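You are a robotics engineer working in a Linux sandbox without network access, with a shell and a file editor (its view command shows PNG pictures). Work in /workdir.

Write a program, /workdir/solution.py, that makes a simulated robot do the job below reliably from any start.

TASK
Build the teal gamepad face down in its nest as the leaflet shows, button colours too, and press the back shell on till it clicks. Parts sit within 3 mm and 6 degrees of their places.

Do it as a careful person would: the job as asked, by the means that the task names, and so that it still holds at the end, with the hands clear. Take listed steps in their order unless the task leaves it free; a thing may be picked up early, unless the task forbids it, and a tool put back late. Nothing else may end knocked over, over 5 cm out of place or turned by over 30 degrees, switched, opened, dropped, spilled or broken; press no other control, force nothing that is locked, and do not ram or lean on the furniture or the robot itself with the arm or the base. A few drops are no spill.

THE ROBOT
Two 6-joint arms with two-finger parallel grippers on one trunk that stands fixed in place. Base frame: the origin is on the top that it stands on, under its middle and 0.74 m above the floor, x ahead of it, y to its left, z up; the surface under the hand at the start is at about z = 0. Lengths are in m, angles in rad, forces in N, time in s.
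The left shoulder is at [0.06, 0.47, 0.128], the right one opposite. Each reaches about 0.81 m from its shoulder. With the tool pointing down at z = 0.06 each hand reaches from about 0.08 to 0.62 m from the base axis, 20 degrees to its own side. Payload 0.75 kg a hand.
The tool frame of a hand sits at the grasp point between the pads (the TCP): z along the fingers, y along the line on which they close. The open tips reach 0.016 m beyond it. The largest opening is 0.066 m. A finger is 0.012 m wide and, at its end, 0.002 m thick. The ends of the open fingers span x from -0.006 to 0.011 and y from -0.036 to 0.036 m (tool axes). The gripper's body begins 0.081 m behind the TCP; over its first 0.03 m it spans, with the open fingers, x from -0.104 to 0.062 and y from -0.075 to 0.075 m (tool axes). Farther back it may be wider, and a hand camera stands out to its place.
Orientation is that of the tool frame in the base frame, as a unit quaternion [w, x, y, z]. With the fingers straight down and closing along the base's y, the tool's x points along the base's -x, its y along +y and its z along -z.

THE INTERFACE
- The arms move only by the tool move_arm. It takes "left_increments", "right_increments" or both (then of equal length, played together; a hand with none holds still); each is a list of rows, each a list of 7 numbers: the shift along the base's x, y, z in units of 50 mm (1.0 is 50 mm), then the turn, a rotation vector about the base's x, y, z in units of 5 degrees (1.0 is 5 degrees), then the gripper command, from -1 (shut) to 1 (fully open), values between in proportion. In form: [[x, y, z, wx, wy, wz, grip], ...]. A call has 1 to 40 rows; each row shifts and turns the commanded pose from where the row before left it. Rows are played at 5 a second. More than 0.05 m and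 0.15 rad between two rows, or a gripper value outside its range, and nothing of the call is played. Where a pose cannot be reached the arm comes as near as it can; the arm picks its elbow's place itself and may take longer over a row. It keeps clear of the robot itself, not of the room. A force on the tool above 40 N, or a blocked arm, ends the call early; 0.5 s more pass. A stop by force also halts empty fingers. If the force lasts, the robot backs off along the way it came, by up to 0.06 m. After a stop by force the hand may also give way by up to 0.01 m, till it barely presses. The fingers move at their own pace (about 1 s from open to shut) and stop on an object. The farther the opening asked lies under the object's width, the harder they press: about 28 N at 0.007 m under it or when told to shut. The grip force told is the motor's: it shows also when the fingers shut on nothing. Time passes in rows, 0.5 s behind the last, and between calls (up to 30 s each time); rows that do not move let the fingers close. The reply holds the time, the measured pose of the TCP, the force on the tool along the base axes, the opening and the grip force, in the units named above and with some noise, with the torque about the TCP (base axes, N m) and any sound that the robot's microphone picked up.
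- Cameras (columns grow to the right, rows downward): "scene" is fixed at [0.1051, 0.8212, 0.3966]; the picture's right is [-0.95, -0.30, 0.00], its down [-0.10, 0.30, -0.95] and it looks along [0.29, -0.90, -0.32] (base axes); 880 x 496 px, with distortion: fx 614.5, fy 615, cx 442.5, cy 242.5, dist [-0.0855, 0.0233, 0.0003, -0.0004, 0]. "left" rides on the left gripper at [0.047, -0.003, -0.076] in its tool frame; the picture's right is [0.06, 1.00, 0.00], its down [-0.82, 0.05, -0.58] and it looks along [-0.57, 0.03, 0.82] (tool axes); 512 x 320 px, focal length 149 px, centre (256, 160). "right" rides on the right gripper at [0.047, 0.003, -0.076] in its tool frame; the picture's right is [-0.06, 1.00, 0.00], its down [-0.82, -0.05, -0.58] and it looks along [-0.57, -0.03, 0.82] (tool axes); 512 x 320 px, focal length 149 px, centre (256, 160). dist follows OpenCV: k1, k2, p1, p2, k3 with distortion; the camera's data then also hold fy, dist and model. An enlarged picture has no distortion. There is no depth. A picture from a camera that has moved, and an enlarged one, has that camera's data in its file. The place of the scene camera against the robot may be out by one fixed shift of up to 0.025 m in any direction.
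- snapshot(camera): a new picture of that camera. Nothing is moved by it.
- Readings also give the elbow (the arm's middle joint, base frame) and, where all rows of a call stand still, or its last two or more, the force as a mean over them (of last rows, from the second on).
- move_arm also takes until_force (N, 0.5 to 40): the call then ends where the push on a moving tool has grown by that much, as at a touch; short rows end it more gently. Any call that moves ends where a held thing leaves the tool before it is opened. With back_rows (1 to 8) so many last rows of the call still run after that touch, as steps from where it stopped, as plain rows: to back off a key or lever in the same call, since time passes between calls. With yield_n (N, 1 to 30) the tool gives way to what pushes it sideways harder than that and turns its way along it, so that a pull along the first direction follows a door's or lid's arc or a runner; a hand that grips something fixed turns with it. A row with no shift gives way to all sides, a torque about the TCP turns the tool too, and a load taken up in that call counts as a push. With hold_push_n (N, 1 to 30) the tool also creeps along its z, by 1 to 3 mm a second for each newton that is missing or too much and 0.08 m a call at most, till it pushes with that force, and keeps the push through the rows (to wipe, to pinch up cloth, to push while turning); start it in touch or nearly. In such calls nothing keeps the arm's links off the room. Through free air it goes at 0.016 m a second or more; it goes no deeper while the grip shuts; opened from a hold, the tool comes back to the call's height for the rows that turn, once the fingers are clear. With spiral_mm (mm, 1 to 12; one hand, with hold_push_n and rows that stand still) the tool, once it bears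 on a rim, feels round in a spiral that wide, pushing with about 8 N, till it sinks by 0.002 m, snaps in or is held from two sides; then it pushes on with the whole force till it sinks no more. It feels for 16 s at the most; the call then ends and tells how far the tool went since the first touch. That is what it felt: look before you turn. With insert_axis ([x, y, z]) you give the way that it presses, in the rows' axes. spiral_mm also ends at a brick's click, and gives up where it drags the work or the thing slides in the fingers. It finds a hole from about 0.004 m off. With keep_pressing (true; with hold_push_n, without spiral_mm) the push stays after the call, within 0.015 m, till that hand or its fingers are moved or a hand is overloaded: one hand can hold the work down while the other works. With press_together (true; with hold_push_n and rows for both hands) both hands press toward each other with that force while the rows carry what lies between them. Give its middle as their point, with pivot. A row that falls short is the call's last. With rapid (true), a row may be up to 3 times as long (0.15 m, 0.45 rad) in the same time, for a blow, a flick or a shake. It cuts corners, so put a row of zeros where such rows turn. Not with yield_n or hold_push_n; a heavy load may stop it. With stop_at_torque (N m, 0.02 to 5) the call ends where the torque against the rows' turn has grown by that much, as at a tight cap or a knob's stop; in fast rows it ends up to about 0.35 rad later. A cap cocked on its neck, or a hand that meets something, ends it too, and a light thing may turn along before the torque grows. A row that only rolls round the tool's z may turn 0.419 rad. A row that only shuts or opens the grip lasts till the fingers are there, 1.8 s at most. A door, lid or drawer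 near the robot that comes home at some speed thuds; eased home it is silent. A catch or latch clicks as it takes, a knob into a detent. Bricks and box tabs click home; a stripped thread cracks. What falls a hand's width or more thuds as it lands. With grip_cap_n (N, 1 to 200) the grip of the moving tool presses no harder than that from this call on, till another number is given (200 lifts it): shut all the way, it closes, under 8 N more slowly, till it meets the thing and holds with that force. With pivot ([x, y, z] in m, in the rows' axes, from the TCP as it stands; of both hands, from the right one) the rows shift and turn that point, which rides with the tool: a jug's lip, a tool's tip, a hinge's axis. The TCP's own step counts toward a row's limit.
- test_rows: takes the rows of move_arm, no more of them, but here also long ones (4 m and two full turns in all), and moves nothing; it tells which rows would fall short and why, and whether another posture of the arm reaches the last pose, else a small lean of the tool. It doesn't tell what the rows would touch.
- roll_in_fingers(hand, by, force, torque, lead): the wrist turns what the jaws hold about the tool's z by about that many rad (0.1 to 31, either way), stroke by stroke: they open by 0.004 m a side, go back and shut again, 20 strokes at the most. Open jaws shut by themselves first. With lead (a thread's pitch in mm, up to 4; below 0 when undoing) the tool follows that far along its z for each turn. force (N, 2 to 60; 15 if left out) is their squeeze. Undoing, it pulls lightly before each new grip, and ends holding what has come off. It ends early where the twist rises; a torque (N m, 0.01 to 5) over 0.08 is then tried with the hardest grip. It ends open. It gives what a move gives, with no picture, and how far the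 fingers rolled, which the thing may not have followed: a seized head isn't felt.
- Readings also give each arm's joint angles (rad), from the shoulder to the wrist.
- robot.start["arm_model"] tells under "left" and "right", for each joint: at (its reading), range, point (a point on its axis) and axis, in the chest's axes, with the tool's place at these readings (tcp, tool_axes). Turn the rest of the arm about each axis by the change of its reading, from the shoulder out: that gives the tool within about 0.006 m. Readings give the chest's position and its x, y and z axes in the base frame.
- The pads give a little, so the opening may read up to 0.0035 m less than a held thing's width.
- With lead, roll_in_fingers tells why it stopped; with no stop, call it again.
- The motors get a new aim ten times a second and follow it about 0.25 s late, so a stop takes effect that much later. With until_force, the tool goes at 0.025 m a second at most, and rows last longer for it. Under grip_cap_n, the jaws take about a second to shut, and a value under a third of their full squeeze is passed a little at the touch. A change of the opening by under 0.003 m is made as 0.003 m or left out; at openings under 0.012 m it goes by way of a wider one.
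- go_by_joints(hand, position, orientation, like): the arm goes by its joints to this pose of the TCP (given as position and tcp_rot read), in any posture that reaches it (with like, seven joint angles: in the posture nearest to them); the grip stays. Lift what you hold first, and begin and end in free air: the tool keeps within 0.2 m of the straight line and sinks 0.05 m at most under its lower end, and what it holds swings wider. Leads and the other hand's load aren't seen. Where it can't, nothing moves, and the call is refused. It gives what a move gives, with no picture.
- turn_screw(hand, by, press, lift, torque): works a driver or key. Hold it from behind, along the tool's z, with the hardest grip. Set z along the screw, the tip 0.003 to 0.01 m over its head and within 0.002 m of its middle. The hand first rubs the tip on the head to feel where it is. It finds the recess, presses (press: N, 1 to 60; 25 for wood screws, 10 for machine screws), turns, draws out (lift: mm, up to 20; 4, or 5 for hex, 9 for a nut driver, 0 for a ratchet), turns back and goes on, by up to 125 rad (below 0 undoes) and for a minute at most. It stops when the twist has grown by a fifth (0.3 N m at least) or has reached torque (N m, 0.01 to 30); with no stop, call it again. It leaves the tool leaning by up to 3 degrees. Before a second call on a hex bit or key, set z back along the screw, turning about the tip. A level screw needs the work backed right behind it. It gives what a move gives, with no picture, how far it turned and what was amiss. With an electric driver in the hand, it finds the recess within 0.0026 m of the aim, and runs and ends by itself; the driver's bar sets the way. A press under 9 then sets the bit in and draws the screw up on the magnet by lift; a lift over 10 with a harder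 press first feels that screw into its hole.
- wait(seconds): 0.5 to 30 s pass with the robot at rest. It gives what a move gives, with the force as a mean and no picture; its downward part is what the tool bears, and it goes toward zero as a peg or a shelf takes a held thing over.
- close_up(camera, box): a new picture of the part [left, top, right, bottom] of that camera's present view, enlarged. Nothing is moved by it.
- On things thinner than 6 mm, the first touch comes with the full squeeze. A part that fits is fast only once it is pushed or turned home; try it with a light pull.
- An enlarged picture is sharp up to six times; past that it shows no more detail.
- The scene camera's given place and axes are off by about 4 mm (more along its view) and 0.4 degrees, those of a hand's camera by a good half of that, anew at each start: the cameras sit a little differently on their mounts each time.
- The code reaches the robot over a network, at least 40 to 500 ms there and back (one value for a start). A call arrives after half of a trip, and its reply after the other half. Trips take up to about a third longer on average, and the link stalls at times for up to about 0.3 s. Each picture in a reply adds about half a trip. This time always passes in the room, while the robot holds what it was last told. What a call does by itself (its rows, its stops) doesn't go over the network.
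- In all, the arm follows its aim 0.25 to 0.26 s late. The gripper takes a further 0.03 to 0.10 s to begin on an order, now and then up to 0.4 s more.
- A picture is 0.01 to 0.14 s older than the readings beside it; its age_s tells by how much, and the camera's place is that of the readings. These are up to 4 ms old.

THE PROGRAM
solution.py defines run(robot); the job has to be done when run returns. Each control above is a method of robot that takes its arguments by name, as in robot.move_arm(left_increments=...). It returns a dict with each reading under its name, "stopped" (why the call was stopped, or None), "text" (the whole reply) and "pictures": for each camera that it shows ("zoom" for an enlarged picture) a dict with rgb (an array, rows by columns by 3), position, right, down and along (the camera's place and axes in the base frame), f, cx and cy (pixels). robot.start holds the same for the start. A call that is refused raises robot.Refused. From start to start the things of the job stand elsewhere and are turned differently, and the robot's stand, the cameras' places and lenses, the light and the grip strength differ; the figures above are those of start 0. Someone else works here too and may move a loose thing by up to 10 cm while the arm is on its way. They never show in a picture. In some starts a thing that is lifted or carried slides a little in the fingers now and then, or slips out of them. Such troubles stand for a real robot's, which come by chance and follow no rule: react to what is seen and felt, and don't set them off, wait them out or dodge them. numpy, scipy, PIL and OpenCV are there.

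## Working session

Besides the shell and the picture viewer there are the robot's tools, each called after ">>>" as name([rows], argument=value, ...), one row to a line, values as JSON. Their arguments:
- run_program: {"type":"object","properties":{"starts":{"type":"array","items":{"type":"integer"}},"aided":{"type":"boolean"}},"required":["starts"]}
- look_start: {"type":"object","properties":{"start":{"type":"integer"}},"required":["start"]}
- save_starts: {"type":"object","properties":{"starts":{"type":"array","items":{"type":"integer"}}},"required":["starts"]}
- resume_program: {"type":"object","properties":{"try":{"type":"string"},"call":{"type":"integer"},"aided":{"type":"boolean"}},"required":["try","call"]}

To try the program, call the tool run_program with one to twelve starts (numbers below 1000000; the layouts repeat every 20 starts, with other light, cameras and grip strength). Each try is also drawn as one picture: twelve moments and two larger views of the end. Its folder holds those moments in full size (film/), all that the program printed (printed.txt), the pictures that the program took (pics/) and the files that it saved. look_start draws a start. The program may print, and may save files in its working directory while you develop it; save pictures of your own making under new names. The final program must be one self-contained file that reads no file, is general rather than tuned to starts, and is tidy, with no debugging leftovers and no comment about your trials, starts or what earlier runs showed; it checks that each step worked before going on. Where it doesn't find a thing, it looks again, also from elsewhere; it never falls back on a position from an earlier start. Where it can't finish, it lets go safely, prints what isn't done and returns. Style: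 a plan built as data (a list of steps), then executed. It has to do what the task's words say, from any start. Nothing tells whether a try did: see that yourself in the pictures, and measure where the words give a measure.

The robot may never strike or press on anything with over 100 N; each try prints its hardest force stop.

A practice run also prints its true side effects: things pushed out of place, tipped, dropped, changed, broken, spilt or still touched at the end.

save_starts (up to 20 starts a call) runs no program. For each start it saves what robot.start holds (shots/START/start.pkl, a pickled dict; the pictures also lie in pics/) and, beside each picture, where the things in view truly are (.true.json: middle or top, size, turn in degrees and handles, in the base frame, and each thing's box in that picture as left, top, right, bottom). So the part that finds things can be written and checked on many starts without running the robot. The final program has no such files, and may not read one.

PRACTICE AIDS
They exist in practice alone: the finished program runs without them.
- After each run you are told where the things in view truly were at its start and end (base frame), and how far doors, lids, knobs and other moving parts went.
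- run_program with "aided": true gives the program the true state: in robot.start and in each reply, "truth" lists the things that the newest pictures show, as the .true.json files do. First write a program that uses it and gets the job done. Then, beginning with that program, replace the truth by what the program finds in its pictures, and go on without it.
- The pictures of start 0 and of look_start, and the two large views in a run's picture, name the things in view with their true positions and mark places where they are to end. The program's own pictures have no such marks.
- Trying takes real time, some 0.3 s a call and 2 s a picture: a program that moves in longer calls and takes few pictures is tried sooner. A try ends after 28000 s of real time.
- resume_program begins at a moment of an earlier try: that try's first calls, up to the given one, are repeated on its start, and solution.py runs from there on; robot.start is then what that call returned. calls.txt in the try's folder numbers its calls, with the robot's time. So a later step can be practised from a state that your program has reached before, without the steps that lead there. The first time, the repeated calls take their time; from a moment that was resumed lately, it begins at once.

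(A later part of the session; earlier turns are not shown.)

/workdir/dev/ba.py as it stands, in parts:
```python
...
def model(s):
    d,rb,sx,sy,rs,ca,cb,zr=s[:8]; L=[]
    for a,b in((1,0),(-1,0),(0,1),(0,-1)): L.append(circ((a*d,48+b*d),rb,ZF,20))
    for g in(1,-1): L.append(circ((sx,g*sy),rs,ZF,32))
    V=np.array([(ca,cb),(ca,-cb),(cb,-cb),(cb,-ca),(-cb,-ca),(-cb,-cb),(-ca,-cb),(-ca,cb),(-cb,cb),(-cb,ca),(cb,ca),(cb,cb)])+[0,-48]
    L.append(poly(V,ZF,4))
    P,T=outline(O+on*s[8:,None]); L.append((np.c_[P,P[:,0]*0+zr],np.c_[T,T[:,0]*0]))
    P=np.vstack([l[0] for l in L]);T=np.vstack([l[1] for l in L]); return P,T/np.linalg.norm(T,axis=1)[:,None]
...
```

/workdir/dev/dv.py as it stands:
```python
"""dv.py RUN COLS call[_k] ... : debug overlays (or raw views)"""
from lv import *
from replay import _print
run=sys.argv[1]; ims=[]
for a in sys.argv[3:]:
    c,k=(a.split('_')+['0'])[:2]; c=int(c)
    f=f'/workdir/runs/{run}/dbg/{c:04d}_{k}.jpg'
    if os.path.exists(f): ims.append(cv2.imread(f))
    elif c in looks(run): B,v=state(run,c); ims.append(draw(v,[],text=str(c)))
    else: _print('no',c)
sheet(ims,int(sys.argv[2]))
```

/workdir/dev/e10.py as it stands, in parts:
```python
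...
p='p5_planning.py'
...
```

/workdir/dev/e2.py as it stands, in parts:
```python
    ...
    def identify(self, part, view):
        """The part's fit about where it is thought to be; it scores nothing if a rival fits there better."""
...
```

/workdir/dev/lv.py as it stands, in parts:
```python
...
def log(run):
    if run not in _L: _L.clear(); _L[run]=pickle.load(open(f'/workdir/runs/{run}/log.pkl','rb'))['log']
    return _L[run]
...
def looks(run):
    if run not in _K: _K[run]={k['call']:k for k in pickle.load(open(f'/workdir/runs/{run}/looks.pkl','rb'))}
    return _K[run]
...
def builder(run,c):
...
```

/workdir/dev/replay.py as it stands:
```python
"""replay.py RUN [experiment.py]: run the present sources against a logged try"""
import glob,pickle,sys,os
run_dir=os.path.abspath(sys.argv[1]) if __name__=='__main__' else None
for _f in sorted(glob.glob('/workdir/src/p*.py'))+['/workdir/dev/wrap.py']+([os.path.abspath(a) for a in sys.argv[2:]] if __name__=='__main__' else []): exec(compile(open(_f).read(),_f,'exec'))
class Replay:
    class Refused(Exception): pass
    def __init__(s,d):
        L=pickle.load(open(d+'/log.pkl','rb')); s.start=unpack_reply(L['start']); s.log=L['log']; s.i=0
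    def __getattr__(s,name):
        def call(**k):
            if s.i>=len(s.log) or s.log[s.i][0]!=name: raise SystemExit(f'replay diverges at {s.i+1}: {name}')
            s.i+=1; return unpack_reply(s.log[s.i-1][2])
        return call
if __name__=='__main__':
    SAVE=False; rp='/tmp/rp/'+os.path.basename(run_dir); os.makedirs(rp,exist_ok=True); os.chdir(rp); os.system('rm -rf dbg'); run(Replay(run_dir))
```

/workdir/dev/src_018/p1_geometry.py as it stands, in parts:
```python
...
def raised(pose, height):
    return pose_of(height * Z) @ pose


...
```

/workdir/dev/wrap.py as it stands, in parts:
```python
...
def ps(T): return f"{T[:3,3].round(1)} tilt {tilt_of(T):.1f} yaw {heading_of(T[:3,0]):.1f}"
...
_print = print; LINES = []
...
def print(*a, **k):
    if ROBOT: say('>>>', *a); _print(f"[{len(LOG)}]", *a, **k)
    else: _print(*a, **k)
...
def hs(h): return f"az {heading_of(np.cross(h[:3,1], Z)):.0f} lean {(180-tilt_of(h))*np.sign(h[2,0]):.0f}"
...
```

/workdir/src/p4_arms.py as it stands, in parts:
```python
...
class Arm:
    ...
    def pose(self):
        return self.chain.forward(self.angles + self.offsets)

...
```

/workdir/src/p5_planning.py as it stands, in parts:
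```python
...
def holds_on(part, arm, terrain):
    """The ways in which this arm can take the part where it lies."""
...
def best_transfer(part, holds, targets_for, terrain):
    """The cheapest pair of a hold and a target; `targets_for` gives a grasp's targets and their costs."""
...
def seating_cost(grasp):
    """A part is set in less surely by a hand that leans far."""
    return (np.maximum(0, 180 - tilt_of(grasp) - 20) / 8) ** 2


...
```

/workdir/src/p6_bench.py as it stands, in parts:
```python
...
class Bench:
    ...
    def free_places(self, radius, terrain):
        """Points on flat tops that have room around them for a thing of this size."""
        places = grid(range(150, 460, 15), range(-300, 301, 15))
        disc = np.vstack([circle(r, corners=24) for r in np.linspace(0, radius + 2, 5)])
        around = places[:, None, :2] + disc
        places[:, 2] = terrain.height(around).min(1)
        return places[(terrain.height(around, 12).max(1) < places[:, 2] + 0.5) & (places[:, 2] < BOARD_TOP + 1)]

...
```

View /workdir/v/a.png

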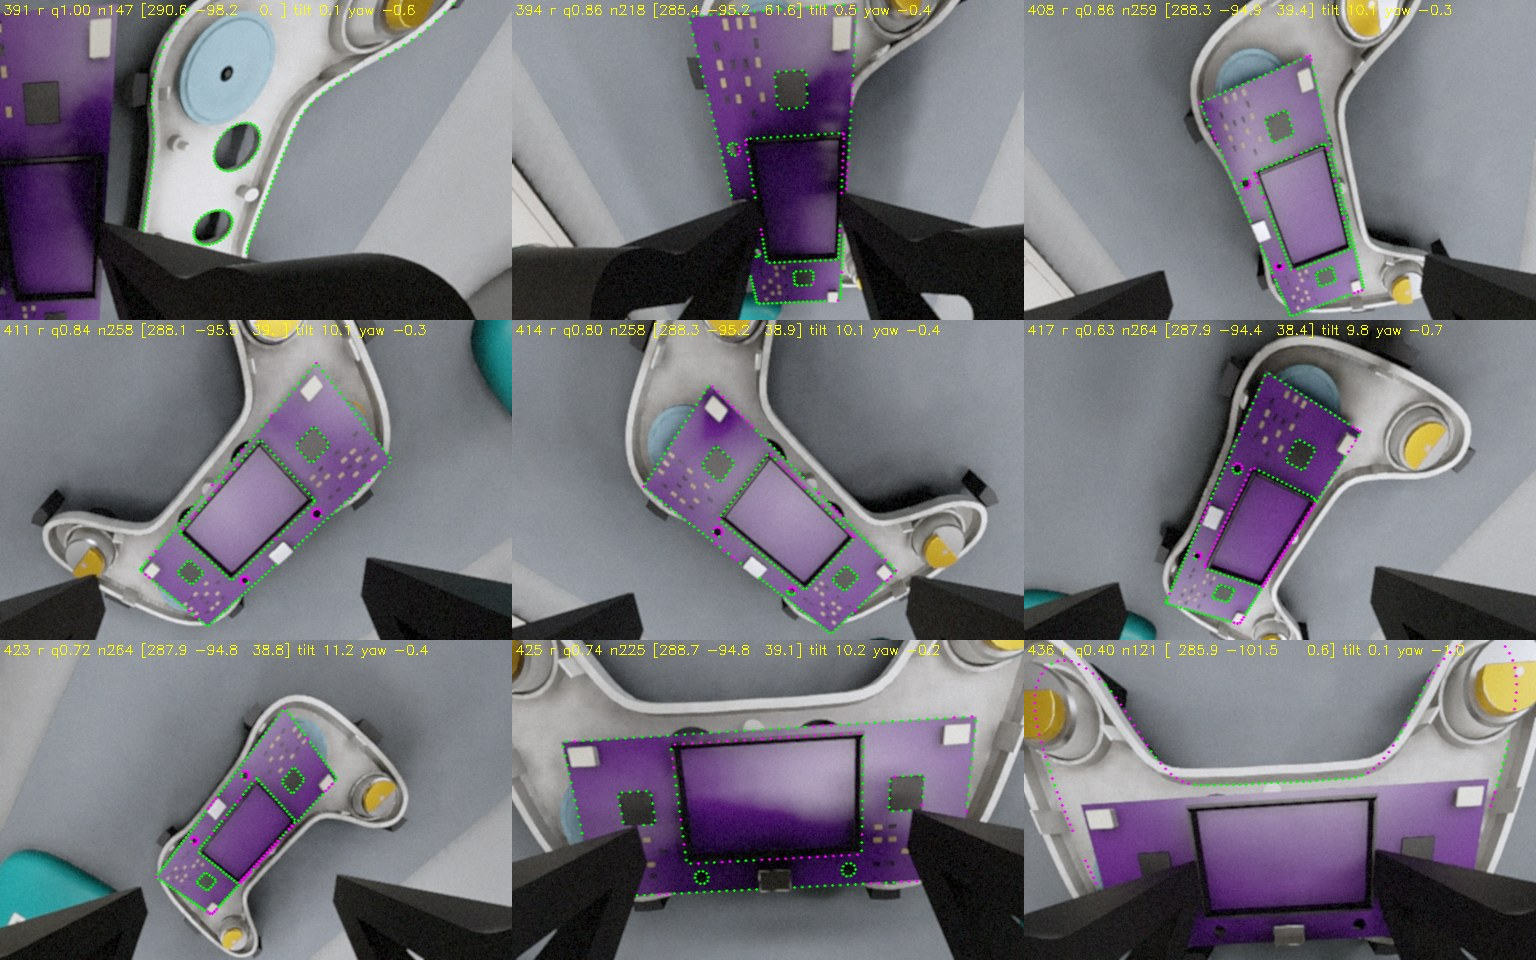

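```bash
cd /workdir; sed -n '/===== main board/,$p' runs/019_start27/dev.txt | cut -c1-200 | head -70; grep -i -E "board|pcb" runs/019_start27/*.txt | grep -v "dev.txt\|printed" | cut -c1-300 | head; ls runs/019_start27
```

```text
[386 750s] ===== main board
[388 754s] located [ 428.2 -232.5   32.1] tilt 0.2 yaw -0.0 s0.82
[388 754s] plan right final c0.7 w34.6 o46.6 pick az 90 lean -0 put az 90 lean -0 q3 1.24
[390 758s]   pick q0.95 n255 [ 0.7 -0.1  0.3 -0.1 -0.9  0. ] 
[394 764s]   down pick left 0.3 [-0.1 -0.4  0.3  0.1 -0.2  0. ] 10.8/0.6/3 3.4/1.4/1 1.2/1.0/3 0.3/0.4/2
[396 767s]   grip 33.7
[397 770s] STOPPED stopped in row 7 (right hand): the held thing left the tool; the commanded pose is now the measured one
[397 770s] >>> Trouble: the right arm was stopped in row 7 (right hand): the held thing left the tool.
[398 771s]   grip 0.0
[400 774s]   see_shell q1.00 n266 [-0.  -0.1 -0.1 -0.1  0.1 -0.1] 
[400 774s] ===== main board
[406 790s] located [ 429.4 -233.7   32.1] tilt 1.0 yaw 0.6 s0.81
[406 790s] plan right final c0.8 w54.6 o66.0 pick az 1 lean -1 put az -0 lean -0 q3 1.25
[408 795s]   pick q0.81 n235 [-0.4  0.2  0.3 -0.3  1.  -0.2] 
[413 803s]   down pick left 0.5 [ 1.1 -0.6  0.5  0.3 -0.1 -0.2] 18.3/1.5/1 7.2/3.2/3 5.7/1.4/-0 3.5/1.5/-1 0.5/1.2/4
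[415 806s]   grip 53.5
[417 812s] STOPPED stopped in row 9 (right hand): the held thing left the tool; the commanded pose is now the measured one
[417 812s] >>> Trouble: the right arm was stopped in row 9 (right hand): the held thing left the tool.
[418 813s]   grip 0.0
[420 815s]   see_shell q0.97 n268 [-0.2  0.2 -0.  -0.2 -0.3 -0.1] 
[420 815s] ===== main board
[545 1124s] >>> Trouble: the main board is not to be found.
[548 1134s]   see_shell q0.99 n269 [-0.1  0.1 -0.1 -0.   0.1  0. ] 
[548 1134s] ===== main board
[586 1243s] not confirmed [ 401. -105.   20.]
[679 1445s] >>> Trouble: the main board is not to be found.
[682 1455s]   see_shell q0.99 n251 [-0.1  0.1 -0.1 -0.  -0.1  0. ] 
[682 1455s] ===== main board
[720 1564s] located [ 412.8 -100.2   28.8] tilt 49.6 yaw -1.4 s0.62
[720 1564s] plan right final c7.1 w54.6 o66.0 pick az -178 lean -25 put az 180 lean 25 q3 1.55
[722 1574s]   pick q0.05 n260 [-0.   0.9  1.2  1.2  0.5 -1.2] 
[722 1574s] >>> Trouble: the main board is no longer where it was.
[724 1576s]   see_shell q0.99 n270 [ 0.2 -0.5 -0.2 -0.3  0.2  0. ] 
[724 1576s] ===== main board
[730 1587s] located [ 379.  -113.3   25.6] tilt 59.9 yaw -179.2 s0.59
[730 1587s] >>> Trouble: neither hand can take the main board on from where it is.
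[732 1592s]   see_shell q0.99 n265 [-0.9  0.5  0.2 -0.  -0.2 -0.1] 
[732 1592s] ===== main board
[738 1604s] not confirmed [ 387. -113.   21.]
[776 1715s] not confirmed [ 407. -104.   15.]
[869 1919s] >>> Trouble: the main board is not to be found.
[872 1928s]   see_shell q0.99 n264 [ 0.8  0.2  0.1 -0.2 -0.3  0. ] 
[872 1928s] ===== main board
[910 2048s] not confirmed [ 405. -104.   16.]
[1002 2243s] >>> Trouble: the main board is not to be found.
[1002 2243s] >>> Not done: install main board; install battery; install back shell; press home back shell
[1003 2249s] >>> sim 2249 real 3061 cpu 481
calls.txt
dbg
dev.txt
film
film.png
keep.pkl
log.pkl
looks.pkl
pics
printed.txt
solution.py
```

```bash
cd /workdir; grep -h -E "STOPPED|HEARD" runs/01[4-9]_start*/dev.txt | cut -c1-160 | sed 's/^\[[^]]*\]//' | sort | uniq -c | sort -rn | head -20; grep -E "STOPPED" runs/01[4-9]_start*/dev.txt | cut -c1-140
```

```text
      7  STOPPED stopped in row 10 (right hand): the arm was blocked (upper arm on something outside); the commanded pose is now the measured one
      6  HEARD snap
      1  STOPPED stopped in row 9 (right hand): the held thing left the tool; the commanded pose is now the measured one
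      1  STOPPED stopped in row 7 (right hand): the held thing left the tool; the commanded pose is now the measured one
      1  STOPPED stopped in row 7 (left hand): the held thing left the tool; the commanded pose is now the measured one
      1  STOPPED stopped in row 3 (right hand): the arm was blocked (upper arm on something outside); the commanded pose is now the measured one
runs/018_start20/dev.txt:[549 971s] STOPPED stopped in row 3 (right hand): the arm was blocked (upper arm on something outside); the command
runs/018_start20/dev.txt:[554 985s] STOPPED stopped in row 10 (right hand): the arm was blocked (upper arm on something outside); the comman
runs/018_start20/dev.txt:[559 998s] STOPPED stopped in row 10 (right hand): the arm was blocked (upper arm on something outside); the comman
runs/018_start20/dev.txt:[564 1010s] STOPPED stopped in row 10 (right hand): the arm was blocked (upper arm on something outside); the comma
runs/018_start20/dev.txt:[569 1023s] STOPPED stopped in row 10 (right hand): the arm was blocked (upper arm on something outside); the comma
runs/018_start20/dev.txt:[574 1036s] STOPPED stopped in row 10 (right hand): the arm was blocked (upper arm on something outside); the comma
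runs/018_start20/dev.txt:[579 1049s] STOPPED stopped in row 10 (right hand): the arm was blocked (upper arm on something outside); the comma
runs/018_start20/dev.txt:[584 1062s] STOPPED stopped in row 10 (right hand): the arm was blocked (upper arm on something outside); the comma
runs/019_start21/dev.txt:[551 896s] STOPPED stopped in row 7 (left hand): the held thing left the tool; the commanded pose is now the measur
runs/019_start27/dev.txt:[397 770s] STOPPED stopped in row 7 (right hand): the held thing left the tool; the commanded pose is now the measu
runs/019_start27/dev.txt:[417 812s] STOPPED stopped in row 9 (right hand): the held thing left the tool; the commanded pose is now the measu
```

```bash
cd /workdir/dev; cat > /tmp/q.py <<'E'
from lv import *
from replay import _print
for run,cs in (('019_start27',list(range(395,399))+list(range(414,419))),('019_start21',range(547,553))):
    L=log(run)
    for c in cs:
        n,k,r=L[c-1]; s='right' if 'right_increments' in k or k.get('camera')=='right' else 'left'
        rows=k.get(s+'_increments')
        _print(run,c,n,len(rows) if rows else '',r.get('time_s'),r.get(s+'_position'),r.get(s+'_gripper_width'),r.get(s+'_gripper_force'),r.get(s+'_wrist_force'),r.get('heard'),(r.get('stopped') or '')[:50])
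        if r.get('stopped'): _print(np.array(rows).round(2)[:10]); _print(r['text'][:600])
E
PYTHONPATH=. python3 /tmp/q.py; sed -n '/===== back shell/,$p' ../runs/019_start21/dev.txt | cut -c1-200 | head -30
```

```text
[537 873s] ===== back shell
[540 880s] located [414.9 149.5   6.5] tilt 0.5 yaw -1.2 s0.93
[540 880s] plan left final c1.7 w58.3 o66.0 pick az -91 lean -15 put az -90 lean -15 q3 0.95
[543 885s]   pick q0.96 n164 [-0.3  0.7  0.7  0.4  0.5  0.2] 
[548 891s]   down pick left 0.6 [ 0.3 -0.5  0.6  0.  -0.1  0.1] 13.7/0.5/3 5.2/0.9/1 3.8/0.5/4 1.4/0.9/3 0.6/0.5/2
[550 894s]   grip 57.1
[551 896s] STOPPED stopped in row 7 (left hand): the held thing left the tool; the commanded pose is now the measured one
[551 896s] >>> Trouble: the left arm was stopped in row 7 (left hand): the held thing left the tool.
[552 897s]   grip 0.0
[554 900s]   see_shell q1.00 n205 [ 0.9 -0.2  0.  -0.  -0.1 -0.2] 
[554 900s] ===== back shell
[558 905s] located [413.2 149.5   6.6] tilt 0.6 yaw -0.4 s0.91
[558 905s] plan left final c2.4 w58.3 o66.0 pick az -90 lean -20 put az -91 lean -20 q3 1.08
[561 909s]   pick q0.92 n161 [-0.2  0.6  0.1  0.2  0.6 -0.1] 
[566 916s]   down pick left 0.4 [ 0.6 -1.2  0.4  0.  -0.  -0.1] 17.0/2.9/4 12.6/1.2/3 5.9/0.5/4 2.1/1.3/4 0.4/1.4/1
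[568 918s]   grip 57.1
[572 927s]   see_shell q0.98 n45 [-0.5  0.8  0.4 -0.1  0.   0.2] 
[574 929s]   measure_load q0.88 n165 [-0.1  0.2  0.2 -0.2 -0.2 -0. ] 
[582 938s]   down insert left 0.5 [ 0.6 -0.7  0.5 -0.3  0.1  0.2] 17.1/0.8/2 14.5/1.3/4 12.7/1.0/-0 8.4/1.1/0 6.8/0.1/4 3.1/0.7/3 2.6/0.8/6 0.5/0.9/7
[586 944s]   check q0.99 n218 [ 1.  -0.9  0.6  0.3  0.7  0.3] across 1.8 along -0.2
[586 944s] ===== press
[589 953s]   grip 0.0
[595 960s]   down press_home left 2.4 [-1.1  1.1  2.1  0.4 -0.2 -0. ] 11.4/0.5/0 11.3/0.9/0 7.3/0.3/0 4.0/1.5/3 2.4/1.5/13
[600 965s] HEARD snap
[602 968s]   press True 52.5/8 52.1/14 50.8/18 50.5/21 49.5/23 49.0/27
[603 970s] >>> The back shell has clicked home.
[604 973s] >>> sim 973 real 1579 cpu 130Traceback (most recent call last):
  File "/tmp/q.py", line 1, in <module>
    from lv import *
  File "/workdir/dev/lv.py", line 1, in <module>
    from replay import *
  File "/workdir/dev/replay.py", line 4, in <module>
    for _f in sorted(glob.glob('/workdir/src/p*.py'))+['/workdir/dev/wrap.py']+([os.path.abspath(a) for a in sys.argv[2:]] if __name__=='__main__' else []): exec(compile(open(_f).read(),_f,'exec'))
                                                                                                                                                             ~~~~^^^^^^^^^^^^^^^^^^^^^^^^^^^^^^^^^^^^
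  File "/workdir/src/p1_geometry.py", line 13, in <module>
    import cv2
ModuleNotFoundError: No module named 'cv2'
```

```bash
cd /workdir/dev; cp /tmp/q.py q.py; python3 q.py
```

```text
019_start27 395 move_arm 2 765.9 [0.4257, -0.2301, 0.0507] 0.0337 31.8 [-2.9, 0.6, 1.6] None 
019_start27 396 move_arm 2 767.1 [0.4257, -0.2302, 0.0506] 0.0337 31.9 [-1.8, -1.0, 1.3] None 
019_start27 397 move_arm 7 769.8 [0.4262, -0.2311, 0.0759] 0.0 24.8 [-2.4, -1.5, -0.3] None stopped in row 7 (right hand): the held thing left
[[ 0.05  0.03  0.2   0.14 -0.22 -0.   -1.  ]
 [ 0.04  0.03  0.2   0.14 -0.22 -0.   -1.  ]
 [-0.01 -0.    0.11 -0.   -0.   -0.   -1.  ]
 [-0.01 -0.    0.11 -0.   -0.   -0.   -1.  ]
 [-0.01 -0.    0.11 -0.   -0.   -0.   -1.  ]
 [-0.01 -0.    0.11 -0.   -0.   -0.   -1.  ]
 [ 0.    0.    0.    0.    0.    0.   -1.  ]]
time_s: 769.8
left_position: [0.2575, 0.3672, 0.2113]
left_tcp_rot: [0.019, 0.158, 0.987, -0.024]
left_wrist_force: [-0.3, 0.0, 0.3]
left_torque: [-0.01, 0.0, -0.03]
left_gripper_width: 0.066
left_gripper_force: 0.0
left_joint angles: [0.449, -0.485, 0.0, 2.091, 0.035, 1.487, 0.129]
left_elbow: [-0.019, 0.5081, 0.4211]
right_position: [0.4262, -0.2311, 0.0759]
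right_tcp_rot: [0.009, -0.695, 0.719, -0.008]
right_wrist_force: [-2.4, -1.5, -0.3]
right_torque: [0.09, -0.22, 0.01]
right_gripper_width: 0.0
right_gripper_force: 24.8
right_joint angles: [0.585, 0.34, 0.0, 1.627, -0.014, 1.155, -0.949]
019_start27 398 move_arm 2 771.0 [0.4263, -0.2311, 0.076] 0.0 25.0 [-2.1, -1.0, -1.2] None 
019_start27 414 move_arm 2 804.6 [0.4313, -0.2362, 0.0497] 0.0535 31.9 [-1.0, 1.2, 3.8] None 
019_start27 415 move_arm 2 805.8 [0.4315, -0.2362, 0.0496] 0.0535 31.7 [1.4, 1.4, 6.9] None 
019_start27 416 move_arm 7 808.0 [0.4315, -0.2361, 0.0734] 0.0535 31.9 [0.1, -0.1, -5.5] None 
019_start27 417 move_arm 9 811.5 [0.346, -0.0491, 0.0932] 0.0 18.4 [4.9, 6.3, 2.2] None stopped in row 9 (right hand): the held thing left
[[-0.02 -0.02  0.45 -0.   -0.   -0.   -1.  ]
 [-0.28  0.56 -0.34 -0.25  0.35  0.02 -1.  ]
 [-0.25  0.54  0.    0.01  0.   -0.01 -1.  ]
 [-0.25  0.54  0.    0.01  0.   -0.01 -1.  ]
 [-0.25  0.54  0.    0.    0.   -0.01 -1.  ]
 [-0.25  0.54  0.    0.    0.   -0.01 -1.  ]
 [-0.25  0.53  0.    0.    0.   -0.02 -1.  ]
 [-0.25  0.53  0.    0.    0.   -0.02 -1.  ]
 [ 0.    0.    0.    0.    0.    0.   -1.  ]]
time_s: 811.5
left_position: [0.2575, 0.3672, 0.2113]
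left_tcp_rot: [0.019, 0.158, 0.987, -0.024]
left_wrist_force: [-0.3, 0.3, -0.9]
left_torque: [-0.01, 0.0, -0.01]
left_gripper_width: 0.066
left_gripper_force: 0.1
left_joint angles: [0.449, -0.485, 0.0, 2.091, 0.035, 1.487, 0.129]
left_elbow: [-0.019, 0.5081, 0.4211]
right_position: [0.346, -0.0491, 0.0932]
right_tcp_rot: [0.004, 0.02, 1.0, -0.005]
right_wrist_force: [4.9, 6.3, 2.2]
right_torque: [-0.15, 0.12, 0.03]
right_gripper_width: 0.0
right_gripper_force: 18.4
right_joint angles: [0.977, 0.579, 0.0, 1.171, -0.01, 1.395, 1.018]
right_e
019_start27 418 move_arm 2 812.8 [0.3459, -0.0492, 0.0931] 0.0 18.2 [2.5, 4.3, 1.7] None 
019_start21 547 move_arm 2 890.1 [0.4082, 0.1592, 0.0302] 0.066 0.0 [-0.4, 0.7, 3.3] None 
019_start21 548 move_arm 2 891.0 [0.4076, 0.1588, 0.0294] 0.066 0.1 [1.7, -0.1, 2.5] None 
019_start21 549 move_arm 2 892.7 [0.4075, 0.1587, 0.0292] 0.0571 31.2 [-2.0, 3.3, 7.0] None 
019_start21 550 move_arm 2 893.7 [0.4075, 0.1587, 0.0292] 0.0571 32.0 [-2.4, 3.2, 6.4] None 
019_start21 551 move_arm 7 896.0 [0.4076, 0.1586, 0.0522] 0.0 22.0 [-1.4, 1.5, -0.4] None stopped in row 7 (left hand): the held thing left 
[[ 0.05 -0.04  0.21 -0.14 -0.21 -0.   -1.  ]
 [ 0.05 -0.03  0.21 -0.14 -0.21 -0.   -1.  ]
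 [-0.01  0.    0.11 -0.    0.   -0.01 -1.  ]
 [-0.01  0.    0.11 -0.    0.   -0.01 -1.  ]
 [-0.01  0.    0.11  0.   -0.   -0.   -1.  ]
 [-0.01  0.    0.11  0.   -0.   -0.   -1.  ]
 [ 0.    0.    0.    0.    0.    0.   -1.  ]]
time_s: 896.0
left_position: [0.4076, 0.1586, 0.0522]
left_tcp_rot: [0.071, 0.705, 0.696, -0.112]
left_wrist_force: [-1.4, 1.5, -0.4]
left_torque: [-0.11, -0.08, 0.06]
left_gripper_width: 0.0
left_gripper_force: 22.0
left_joint angles: [0.628, 0.414, 0.0, 1.62, 0.286, 1.021, -1.096]
left_elbow: [0.2022, 0.367, 0.3791]
right_position: [0.2627, -0.369, 0.2121]
right_tcp_rot: [0.023, -0.196, 0.98, 0.003]
right_wrist_force: [-1.6, -0.1, -1.9]
right_torque: [0.06, -0.12, 0.0]
right_gripper_width: 0.0658
right_gripper_force: 0.0
right_joint angles: [0.468, -0.469, 0.0, 2.077, -0.007, 1.489, 0.073]
r
019_start21 552 move_arm 2 897.0 [0.4076, 0.1586, 0.0522] 0.0 21.4 [-2.6, 1.5, -0.8] None 
```

```bash
cd /workdir/dev; python3 - <<'E'
from lv import *
from replay import _print
L=looks('019_start27')
_print([(c,k['who']) for c,k in L.items() if k['who']=='confirm' and c>420])
E
python3 dv.py 019_start27 3 582 584 586 716 720 722 726 728 730
```

```text
[(582, 'confirm'), (584, 'confirm'), (586, 'confirm'), (716, 'confirm'), (718, 'confirm'), (720, 'confirm'), (726, 'confirm'), (728, 'confirm'), (730, 'confirm'), (734, 'confirm'), (736, 'confirm'), (738, 'confirm'), (772, 'confirm'), (774, 'confirm'), (776, 'confirm'), (906, 'confirm'), (908, 'confirm'), (910, 'confirm')]
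```

View /workdir/v/a.png

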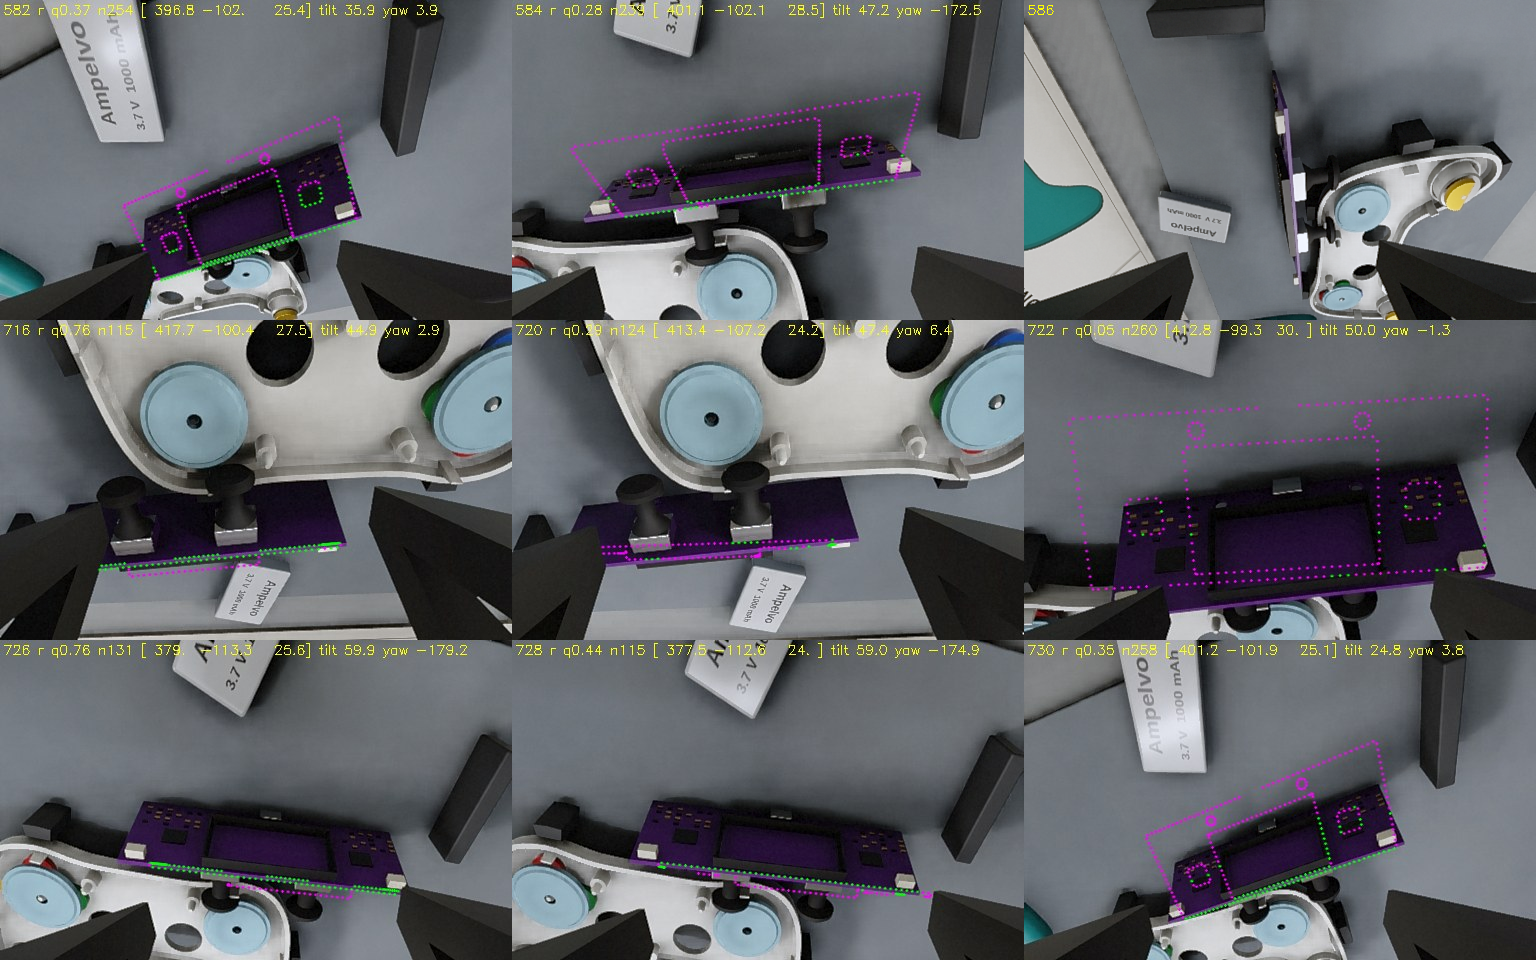

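```bash
cd /workdir; sed -n '/===== main board/,$p' runs/019_start29/dev.txt | cut -c1-200 | head -20; echo; sed -n '/===== battery/,$p' runs/019_start30/dev.txt | cut -c1-200 | head -30; grep "shell \[" runs/019_start{29,30}/dev.txt; python3 - <<'E'
import json,glob
for s in (9,10):
    f=glob.glob(f'/workdir/shots/{s}/**/*scene.true.json',recursive=True)[0]
    d=json.load(open(f))
    for t in (d if isinstance(d,list) else d.get('things',d)):
        print(s,{k:v for k,v in t.items() if k in ('name','middle','top','turn','turn_deg')}) if isinstance(t,dict) and any(w in str(t.get('name')) for w in ('main','back','batt','work','front')) else None
E
```

```text
[387 710s] ===== main board
[389 716s] located [ 506.1 -246.4   17.1] tilt 42.9 yaw -4.7 s0.84
[389 716s] >>> sim 716 real 1188 cpu 124

[565 990s] ===== battery
[567 994s] located [ 348.  -265.     6.3] tilt 1.9 yaw 0.5 s0.89
[567 994s] plan right final c0.7 w50 o62.0 pick az 0 lean 2 put az 0 lean -0 q3 1.24
[570 1001s]   pick q0.86 n187 [-1.   0.3  0.2 -0.8 -2.3 -0.2] 
[574 1007s]   down pick left 0.0 [ 0.5  0.3  0.  -0.1  0.1 -0.1] 11.5/0.9/3 5.1/0.5/4 2.2/0.6/4 0.0/0.6/4
[576 1010s]   grip 48.8
[580 1019s]   see_shell q0.90 n151 [-0.2  0.3 -0.2 -0.  -0.2 -0.2] 
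[581 1019s]   measure_load q0.84 n177 [-0.  -0.1  0.  -0.5 -0.2 -0.1] 
[589 1030s]   down insert left 0.6 [ 0.3  0.8  0.5  0.3 -0.2 -0.1] 12.9/0.6/3 10.3/0.7/4 7.8/1.0/4 5.4/0.6/3 4.1/1.0/5 0.9/0.6/10 0.6/0.8/10
[593 1036s]   see_shell q0.97 n195 [ 0.4  0.4 -0.  -0.2 -0.3 -0.1] 
[594 1036s]   check q0.91 n143 [-0.6  1.3  0.5 -0.  -0.3 -0.2] across 1.2 along -0.9
[594 1036s] ===== back shell
[597 1044s] located [443.6 143.6   8.1] tilt 0.2 yaw 0.2 s0.94
[597 1044s] >>> sim 1044 real 1664 cpu 153
runs/019_start29/dev.txt:[32 60s] shell [346.7 -46.5   0. ] tilt 0.0 yaw 0.2
runs/019_start30/dev.txt:[32 59s] shell [352.5 -51.7   0. ] tilt 0.0 yaw 0.2
9 {'name': 'main board'}
9 {'name': 'flat battery'}
9 {'name': 'teal back shell'}
9 {'name': 'front shell'}
9 {'name': 'grey work board'}
10 {'name': 'main board'}
10 {'name': 'flat battery'}
10 {'name': 'teal back shell'}
10 {'name': 'front shell'}
10 {'name': 'grey work board'}
```

```bash
cd /workdir; python3 - <<'E'
import json,glob
for s in range(20):
    T={}
    for f in glob.glob(f'/workdir/shots/{s}/**/*.true.json',recursive=True):
        d=json.load(open(f))
        for t in (d if isinstance(d,list) else d.get('things',d)):
            T[t['name']]=t
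    if s==0: print(T['main board'])
    def g(n):
        t=T.get(n)
        if not t: return '-'
        k=[k for k in t if k.startswith(('middle','top','pos','cent'))][0]; tu=[k for k in t if k.startswith('turn')]
        return f"{[round(1000*v) for v in t[k]]} {t[tu[0]] if tu else ''}"
    print(s,'| board',g('grey work board'),'| main',g('main board'),'| batt',g('flat battery'),'| back',g('teal back shell'))
E
cd dev; python3 dv.py 019_start29 2 389; cp ../v/a.png ../v/b.png; python3 dv.py 019_start30 2 597; python3 -c "
import cv2,numpy as np
cv2.imwrite('/workdir/v/a.png',np.hstack([cv2.imread('/workdir/v/b.png')[:,:512],cv2.imread('/workdir/v/a.png')[:,:512]]))"
```

```text
{'name': 'main board', 'centre': [0.474, -0.123, 0.015], 'size': [0.12, 0.048, 0.031], 'yaw': -69.0, 'tilt': 49, 'foot_top_z': [-0.017, 0.047]}
0 | board [350, 50, 22]  | main [474, -123, 15]  | batt [345, -165, 11]  | back [416, 245, 15] 
1 | board [350, -50, 22]  | main [430, -235, 22]  | batt [345, -265, 11]  | back [416, 145, 15] 
2 | board [300, -100, 22]  | main [380, -285, 22]  | batt [314, -301, 11]  | back [366, 95, 15] 
3 | board [350, -50, 22]  | main [430, -235, 22]  | batt [362, -254, 11]  | back [416, 145, 15] 
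4 | board [350, 0, 22]  | main [461, -190, 22]  | batt [381, -196, 11]  | back [416, 195, 15] 
5 | board [350, -100, 22]  | main [430, -285, 22]  | batt [356, -314, 11]  | back [416, 95, 15] 
6 | board [300, 0, 22]  | main [380, -185, 22]  | batt [295, -215, 11]  | back [366, 195, 15] 
7 | board [350, -50, 22]  | main [430, -235, 22]  | batt [468, -79, 11]  | back [416, 145, 15] 
8 | board [350, 0, 22]  | main [457, -164, 22]  | batt [345, -215, 11]  | back [416, 195, 15] 
9 | board [350, -50, 22]  | main [496, -250, 13]  | batt [367, -237, 11]  | back [416, 145, 15] 
10 | board [350, -50, 22]  | main [446, -237, 22]  | batt [345, -265, 11]  | back [416, 145, 15] 
11 | board [350, -50, 22]  | main [430, -235, 22]  | batt [428, -129, 11]  | back [416, 145, 15] 
12 | board [350, -50, 22]  | main [430, -235, 22]  | batt [345, -265, 11]  | back [416, 145, 15] 
13 | board [300, 50, 22]  | main [380, -135, 22]  | batt [295, -165, 11]  | back [366, 245, 15] 
14 | board [300, -50, 22]  | main [417, -267, 22]  | batt [426, -130, 11]  | back [366, 145, 15] 
15 | board [300, -100, 22]  | main [380, -285, 22]  | batt [295, -287, 11]  | back [366, 95, 15] 
16 | board [350, -100, 22]  | main [430, -285, 22]  | batt [345, -315, 11]  | back [416, 95, 15] 
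17 | board [350, -100, 22]  | main [430, -285, 22]  | batt [347, -243, 11]  | back [416, 95, 15] 
18 | board [350, -50, 22]  | main [430, -235, 22]  | batt [345, -265, 11]  | back [416, 145, 15] 
19 | board [300, -100, 22]  | main [380, -285, 22]  | batt [295, -315, 11]  | back [366, 95, 15] 
```

View /workdir/v/a.png

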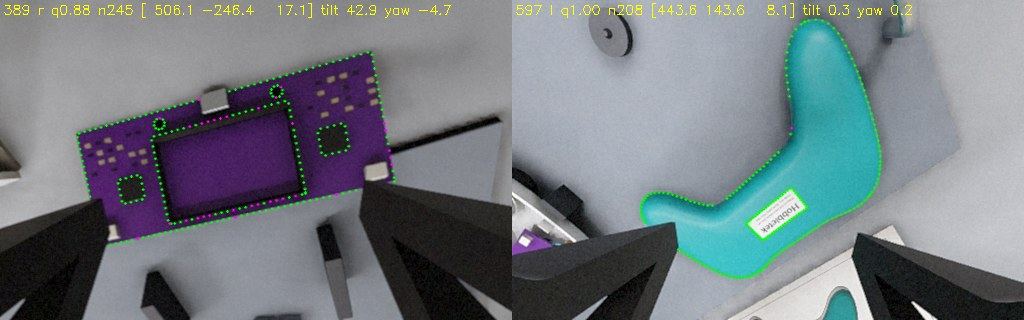

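```bash
cd /workdir/dev; cat > q.py <<'E'
from lv import *
from replay import _print
def go(run,c,name,pose):
    b,v=builder(run,c); B=b.bench; part=B.parts[name]
    if pose is None:
        f=B.identify(part,v); part.pose=f.pose
    _print(run,ps(part.pose)); 
    _print({n:p.pose[:3,3].round() for n,p in B.parts.items() if p.pose is not None and not p.seated}, 'leaflet',ps(B.leaflet))
    terrain=B.terrain(without=part)
    holds=[h for a in b.arms for h in holds_on(part,a,terrain)]
    for h in sorted(holds,key=lambda h:h.cost)[:6]: _print('  hold',h.arm.side,hs(part.pose@h.grasp),h.width,h.opening,round(h.cost,2))
    seats=raised(part.seats(B.shell),part.release)
    t=best_transfer(part,holds,lambda g:(seats,seating_cost(g)),terrain)
    _print('direct',t.cost, t.hold and (t.hold.arm.side,hs(part.pose@t.hold.grasp),hs(t.target@t.hold.grasp)))
    _print('free',len(B.free_places(part.model.radius,terrain)),part.model.radius)
    return b,B,part,holds,terrain
go('019_start29',389,'main board',None)
go('019_start30',597,'back shell',None)
E
python3 q.py; for s in 21 36; do sed -n '/===== battery/,/===== back/p' ../runs/019_start$s/dev.txt | cut -c1-180; done
```

```text
019_start29 [ 506.1 -246.4   17.1] tilt 42.9 yaw -4.7
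{'main board': array([ 506., -246.,   17.]), 'battery': array([ 365., -233.,    8.]), 'back shell': array([433., 148.,   8.])} leaflet [519.2  54.5  -0.6] tilt 61.6 yaw 1.0
  hold right az 176 lean -13 54.6 66.0 2.27
  hold right az 176 lean -8 54.6 66.0 2.51
  hold right az 176 lean -3 54.6 66.0 2.93
  hold right az -4 lean -2 54.6 66.0 2.94
  hold right az 176 lean -18 54.6 66.0 2.98
  hold right az -4 lean 3 54.6 66.0 3.37
direct 4.604489698759112 ('right', 'az 176 lean -18', 'az -180 lean 25')
free 0 65.6943871270598
019_start30 [443.6 143.6   8.1] tilt 0.2 yaw 0.2
{'back shell': array([444., 144.,   8.])} leaflet [503.6  -5.3   1.8] tilt 61.1 yaw -2.1
direct inf None
free 0 90.69834409007659
[497 804s] ===== battery
[499 808s] located [ 345.2 -267.2    1.6] tilt 12.3 yaw -0.5 s0.88
[499 808s] >>> Trouble: neither hand can take the battery on from where it is.
[501 812s]   see_shell q0.99 n198 [ 0.3 -0.1  0.2 -0.1 -0.2  0.2] 
[501 812s] ===== battery
[503 815s] located [ 344.  -267.2    3. ] tilt 9.7 yaw -0.5 s0.88
[503 815s] >>> Trouble: neither hand can take the battery on from where it is.
[505 819s]   see_shell q0.99 n181 [-0.2 -0.3 -0.3 -0.4 -0.   0.1] 
[505 819s] ===== battery
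[507 822s] located [ 345.2 -267.     1.7] tilt 11.9 yaw -0.5 s0.89
[507 822s] >>> Trouble: neither hand can take the battery on from where it is.
[509 826s]   see_shell q0.99 n186 [ 0.2  0.2  0.4 -0.3 -0.3 -0.2] 
[509 826s] ===== battery
[511 830s] located [ 342.3 -266.     4.6] tilt 6.0 yaw -0.6 s0.89
[511 830s] plan right final c2.6 w50 o62.0 pick az -0 lean -15 put az -1 lean -20 q3 1.48
[514 838s]   pick q0.93 n187 [-0.   0.   0.7  1.7 -6.4 -0.1] 
[519 846s]   down pick left -0.2 [-0.2 -0.5 -0.2  0.1  0.   0.1] 19.7/0.7/-3 4.6/0.7/4 2.0/0.3/3 0.7/0.4/4 -0.2/0.6/3
[521 848s]   grip 48.8
[525 857s]   see_shell q0.93 n132 [-0.9  0.6 -0.3 -0.  -0.3  0. ] 
[526 857s]   measure_load q0.77 n168 [ 0.7 -0.   1.9 -0.3  2.1  0.1] 
[526 857s]   measure_load q0.72 n169 [ 0.4 -0.   2.  -0.4  4.   0.1] 
[532 865s]   down insert left 0.6 [-0.9  0.4  0.6  0.  -0.1 -0.1] 10.1/0.7/-1 9.9/1.3/3 7.9/0.6/3 6.0/1.3/4 2.5/1.4/4 0.6/1.0/5
[536 873s]   see_shell q1.00 n154 [ 0.3 -0.6 -0.2  0.3  0.3  0.1] 
[537 873s]   check q0.88 n146 [-1.2 -0.7  1.3 -0.7  0.4 -0. ] across 1.2 along -1.5
[537 873s] ===== back shell
[432 740s] ===== battery
[434 744s] located [ 354.2 -312.7    2.8] tilt 10.1 yaw 0.7 s0.89
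[434 744s] >>> Trouble: neither hand can take the battery on from where it is.
[436 748s]   see_shell q1.00 n203 [ 0.3 -0.   0.4 -0.1 -0.3  0.1] 
[436 748s] ===== battery
[438 752s] located [ 354.5 -313.     2.6] tilt 10.2 yaw 0.6 s0.87
[438 752s] >>> Trouble: neither hand can take the battery on from where it is.
[440 756s]   see_shell q0.98 n205 [ 0.5 -0.3  1.4 -0.2  0.1  0. ] 
[440 756s] ===== battery
[442 760s] located [ 352.6 -311.5    5.8] tilt 0.8 yaw 0.6 s0.95
[442 760s] plan right final c0.9 w30 o42.0 pick az 91 lean 6 put az 91 lean 5 q3 1.38
[445 768s]   pick q0.85 n171 [ 0.2 -0.   0.8  0.3  0.1  0.1] 
[449 773s]   down pick left 0.5 [-0.6 -0.1  0.5 -0.1 -0.1 -0.1] 10.6/1.3/3 5.6/0.6/4 1.5/0.2/3 0.5/0.6/4
[451 775s]   grip 28.9
[455 784s]   see_shell q1.00 n119 [-0.6  0.8 -0.2 -0.1 -0.  -0.1] 
[457 785s]   measure_load q0.79 n154 [ 0.3 -0.1 -0.   0.1 -0.2  0.5] 
[457 785s]   measure_load q0.79 n154 [ 0.3 -0.1 -0.   0.1 -0.2  0.5] 
[465 795s]   down insert left 2.6 [ 1.1  2.3  2.7  0.4 -0.3 -0.2] 14.7/1.9/-1 11.3/0.4/-2 9.5/1.0/2 7.5/0.5/3 5.8/2.3/-1 2.9/2.7/8 2.6/2.6/14
[469 803s]   see_shell q0.97 n195 [ 0.  -0.   0.2  0.1  0.6 -0. ] 
[470 803s]   check q0.69 n161 [0.5 3.2 1.9 4.5 0.8 0.3] across 3.1 along -1.4
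[473 813s]   see_shell q0.97 n166 [-0.3 -0.4 -0.1 -0.3 -0.3  0. ] 
[474 813s]   check q0.87 n211 [ 0.5  3.3  1.2  4.4 -0.8 -0.2] across 2.3 along -2.3
[476 820s]   see_shell q0.92 n161 [ 0.1 -0.1 -0.1  0.1 -0.1  0. ] 
[477 820s]   check q0.85 n212 [ 0.1  3.   2.   4.7 -0.2 -0.1] across 3.3 along -0.5
[479 824s]   see_shell q0.90 n198 [0.2 0.5 0.2 0.  0.4 0.1] 
[480 824s]   check q0.72 n186 [0.1 0.1 1.1 2.9 1.7 0.4] across 0.4 along -1.0
[480 824s] >>> Trouble: the battery does not sit right.
[482 828s]   see_shell q0.98 n207 [-0.2 -0.2 -0.1 -0.1  0.5 -0.1] 
[482 828s] ===== battery
[488 842s] located [345.1 -96.   41.3] tilt 1.8 yaw 0.9 s0.90
[488 842s] plan right final c0.8 w30 o42.0 pick az 91 lean 3 put az 91 lean 5 q3 1.38
[490 847s]   pick q0.81 n171 [ 0.4  1.4 -1.1  1.3 -1.  -0.2] 
[493 851s]   down pick left 0.5 [-0.  -1.   0.5 -0.1  0.1 -0.1] 12.4/0.8/3 5.9/0.5/3 0.5/1.0/3
[495 854s]   grip 28.9
[498 858s]   see_shell q0.99 n124 [ 0.3  0.3 -0.3 -0.1 -0.1 -0.1] 
[500 860s]   measure_load q0.75 n152 [ 0.2  0.   0.8 -0.4 -0.8  0.3] 
[500 860s]   measure_load q0.76 n152 [ 0.1  0.   0.9 -0.5 -0.8  0.3] 
[510 872s]   down insert left 0.3 [ 0.3  0.3 -0.3  0.4 -0.3 -0.1] 17.4/1.2/-3 13.3/1.2/-0 9.7/0.8/3 7.0/1.0/4 4.5/1.0/2 2.4/1.6/4 2.0/1.0/8 1.4/0.7/10 0.3/0.3/12
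[514 883s]   see_shell q0.89 n185 [ 0.1  0.1 -0.1 -0.1 -0.1  0.1] 
[515 883s]   check q0.92 n144 [-1.2  2.   1.2  0.8  0.4 -0.1] across 1.5 along -2.1
[515 883s] ===== back shell
```

```bash
cd /workdir; ls runs/019_start30/film | head -20; cat dev/t10.py | head -60; python3 -c "
import cv2,numpy as np
a=cv2.imread('start0/pics/000_scene.png'); print(a.shape)
b=cv2.resize(a[0:330,180:620],None,fx=2.5,fy=2.5,interpolation=cv2.INTER_CUBIC); b=(255*(b/255)**0.6).astype(np.uint8); cv2.imwrite('v/a.png',b)"
```

```text
00_0s.png
01_38s.png
02_65s.png
03_133s.png
04_183s.png
05_262s.png
06_330s.png
07_456s.png
08_567s.png
09_782s.png
10_912s.png
11_1044s.png
from lv import *
from replay import _print
import json,time,random
names={'red pad button':['red button'],'yellow pad button':['yellow button'],'blue pad button':['blue button'],'green pad button':['green button'],'direction cross':['cross'],'contact pad':['left pad','right pad'],'main board':['main board'],'flat battery':['battery'],'upright rumble motor':['left motor','right motor'],'teal back shell':['back shell']}
def setup(s,dh=0):
    class R: start=pickle.load(open(f'/workdir/shots/{s}/start.pkl','rb'))
    b=Builder(R); B=b.bench; T=json.load(open(f'/workdir/shots/{s}/pics/000_scene.true.json'))['things']
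    wb=[t for t in T if 'work board' in t['name']][0]; B.shell=pose_of((wb['centre'][0]*1000+.7,wb['centre'][1]*1000,0))
    lf=[t for t in T if 'leaflet' in t['name']]
    B.leaflet=B.shell@pose_of((170,0,0))@LEAFLET_LEAN
    if lf: B.leaflet[1,3]=lf[0]['centre'][1]*1000
    holes=list(BUTTON_HOLES.values()); random.Random(s).shuffle(holes)
    for c,h in zip(BUTTON_COLOURS,holes): B.parts[c+' button'].seat=pose_of((*h,FLOOR-9))
    for t in T:
        key=[k for k in names if k in t['name'] or ('motor' in k and 'motor' in t['name'])]
        for n in (names[key[0]] if key else []):
            p=B.parts[n]
            if p.pose is None:
                c=np.array(t['centre'])*1000; P=turned(Z,t['yaw']+90+dh*(t['tilt']>30))@turned(Y,t['tilt'])
                P[:3,3]=c-P[:3,:3]@p.model.middle
                low=apply(P,p.model.points)[:,2].min(); g=B.ground(c)
                if n=='main board' and t['tilt']<10: P[2,3]=np.clip(P[2,3],25,32) if abs(P[2,3]-32)>2 else 32
                else: P[2,3]+=g-low
                p.pose=P; p.score=1; break
    B.sort_twins(); return b
if __name__=='__main__':
  for s,dh in [(int(a.split(':')[0]),int((a+':0').split(':')[1])) for a in sys.argv[1:]]:
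    b=setup(s,dh); B=b.bench; t0=time.process_time(); out=[]
    for step in PLAN[4:16]:
        p=B.parts[step[1]]; txt=step[1][:7]+':'
        if p.pose is None: out.append(txt+'unseen'); p.pose=B.shell@p.seat; p.seated=True; continue
        try:
            for k in range(5):
                ter=B.terrain(without=p); holds=[h for a in b.arms for h in holds_on(p,a,ter)]
                t=plan_transfer(p,holds,b.arms,B); H=t.target@t.hold.grasp
                l=lambda h:round((180-tilt_of(h))*np.sign(h[2,0]))
                txt+=f" {t.hold.arm.side[0]}{t.cost:.0f}[{l(p.pose@t.hold.grasp)},{l(H)}"+(f" c{ter.clearance(H[None],min(t.hold.width+5,66))[0]} q{t.hold.arm.chain.inverse(H)[2]:.1f}]" if t.final else ']')
                p.pose=t.target; p.stopovers+=1
                if t.final: break
        except Trouble as e: txt+=' FAIL'
        p.seated=True; out+=[txt]*bool(k>0 or 'FAIL' in txt or t.cost>5.5)
    _print(s,B.shell[:2,3].round(),f'{time.process_time()-t0:.0f}s',' | '.join(out),flush=True)
(496, 880, 3)
```

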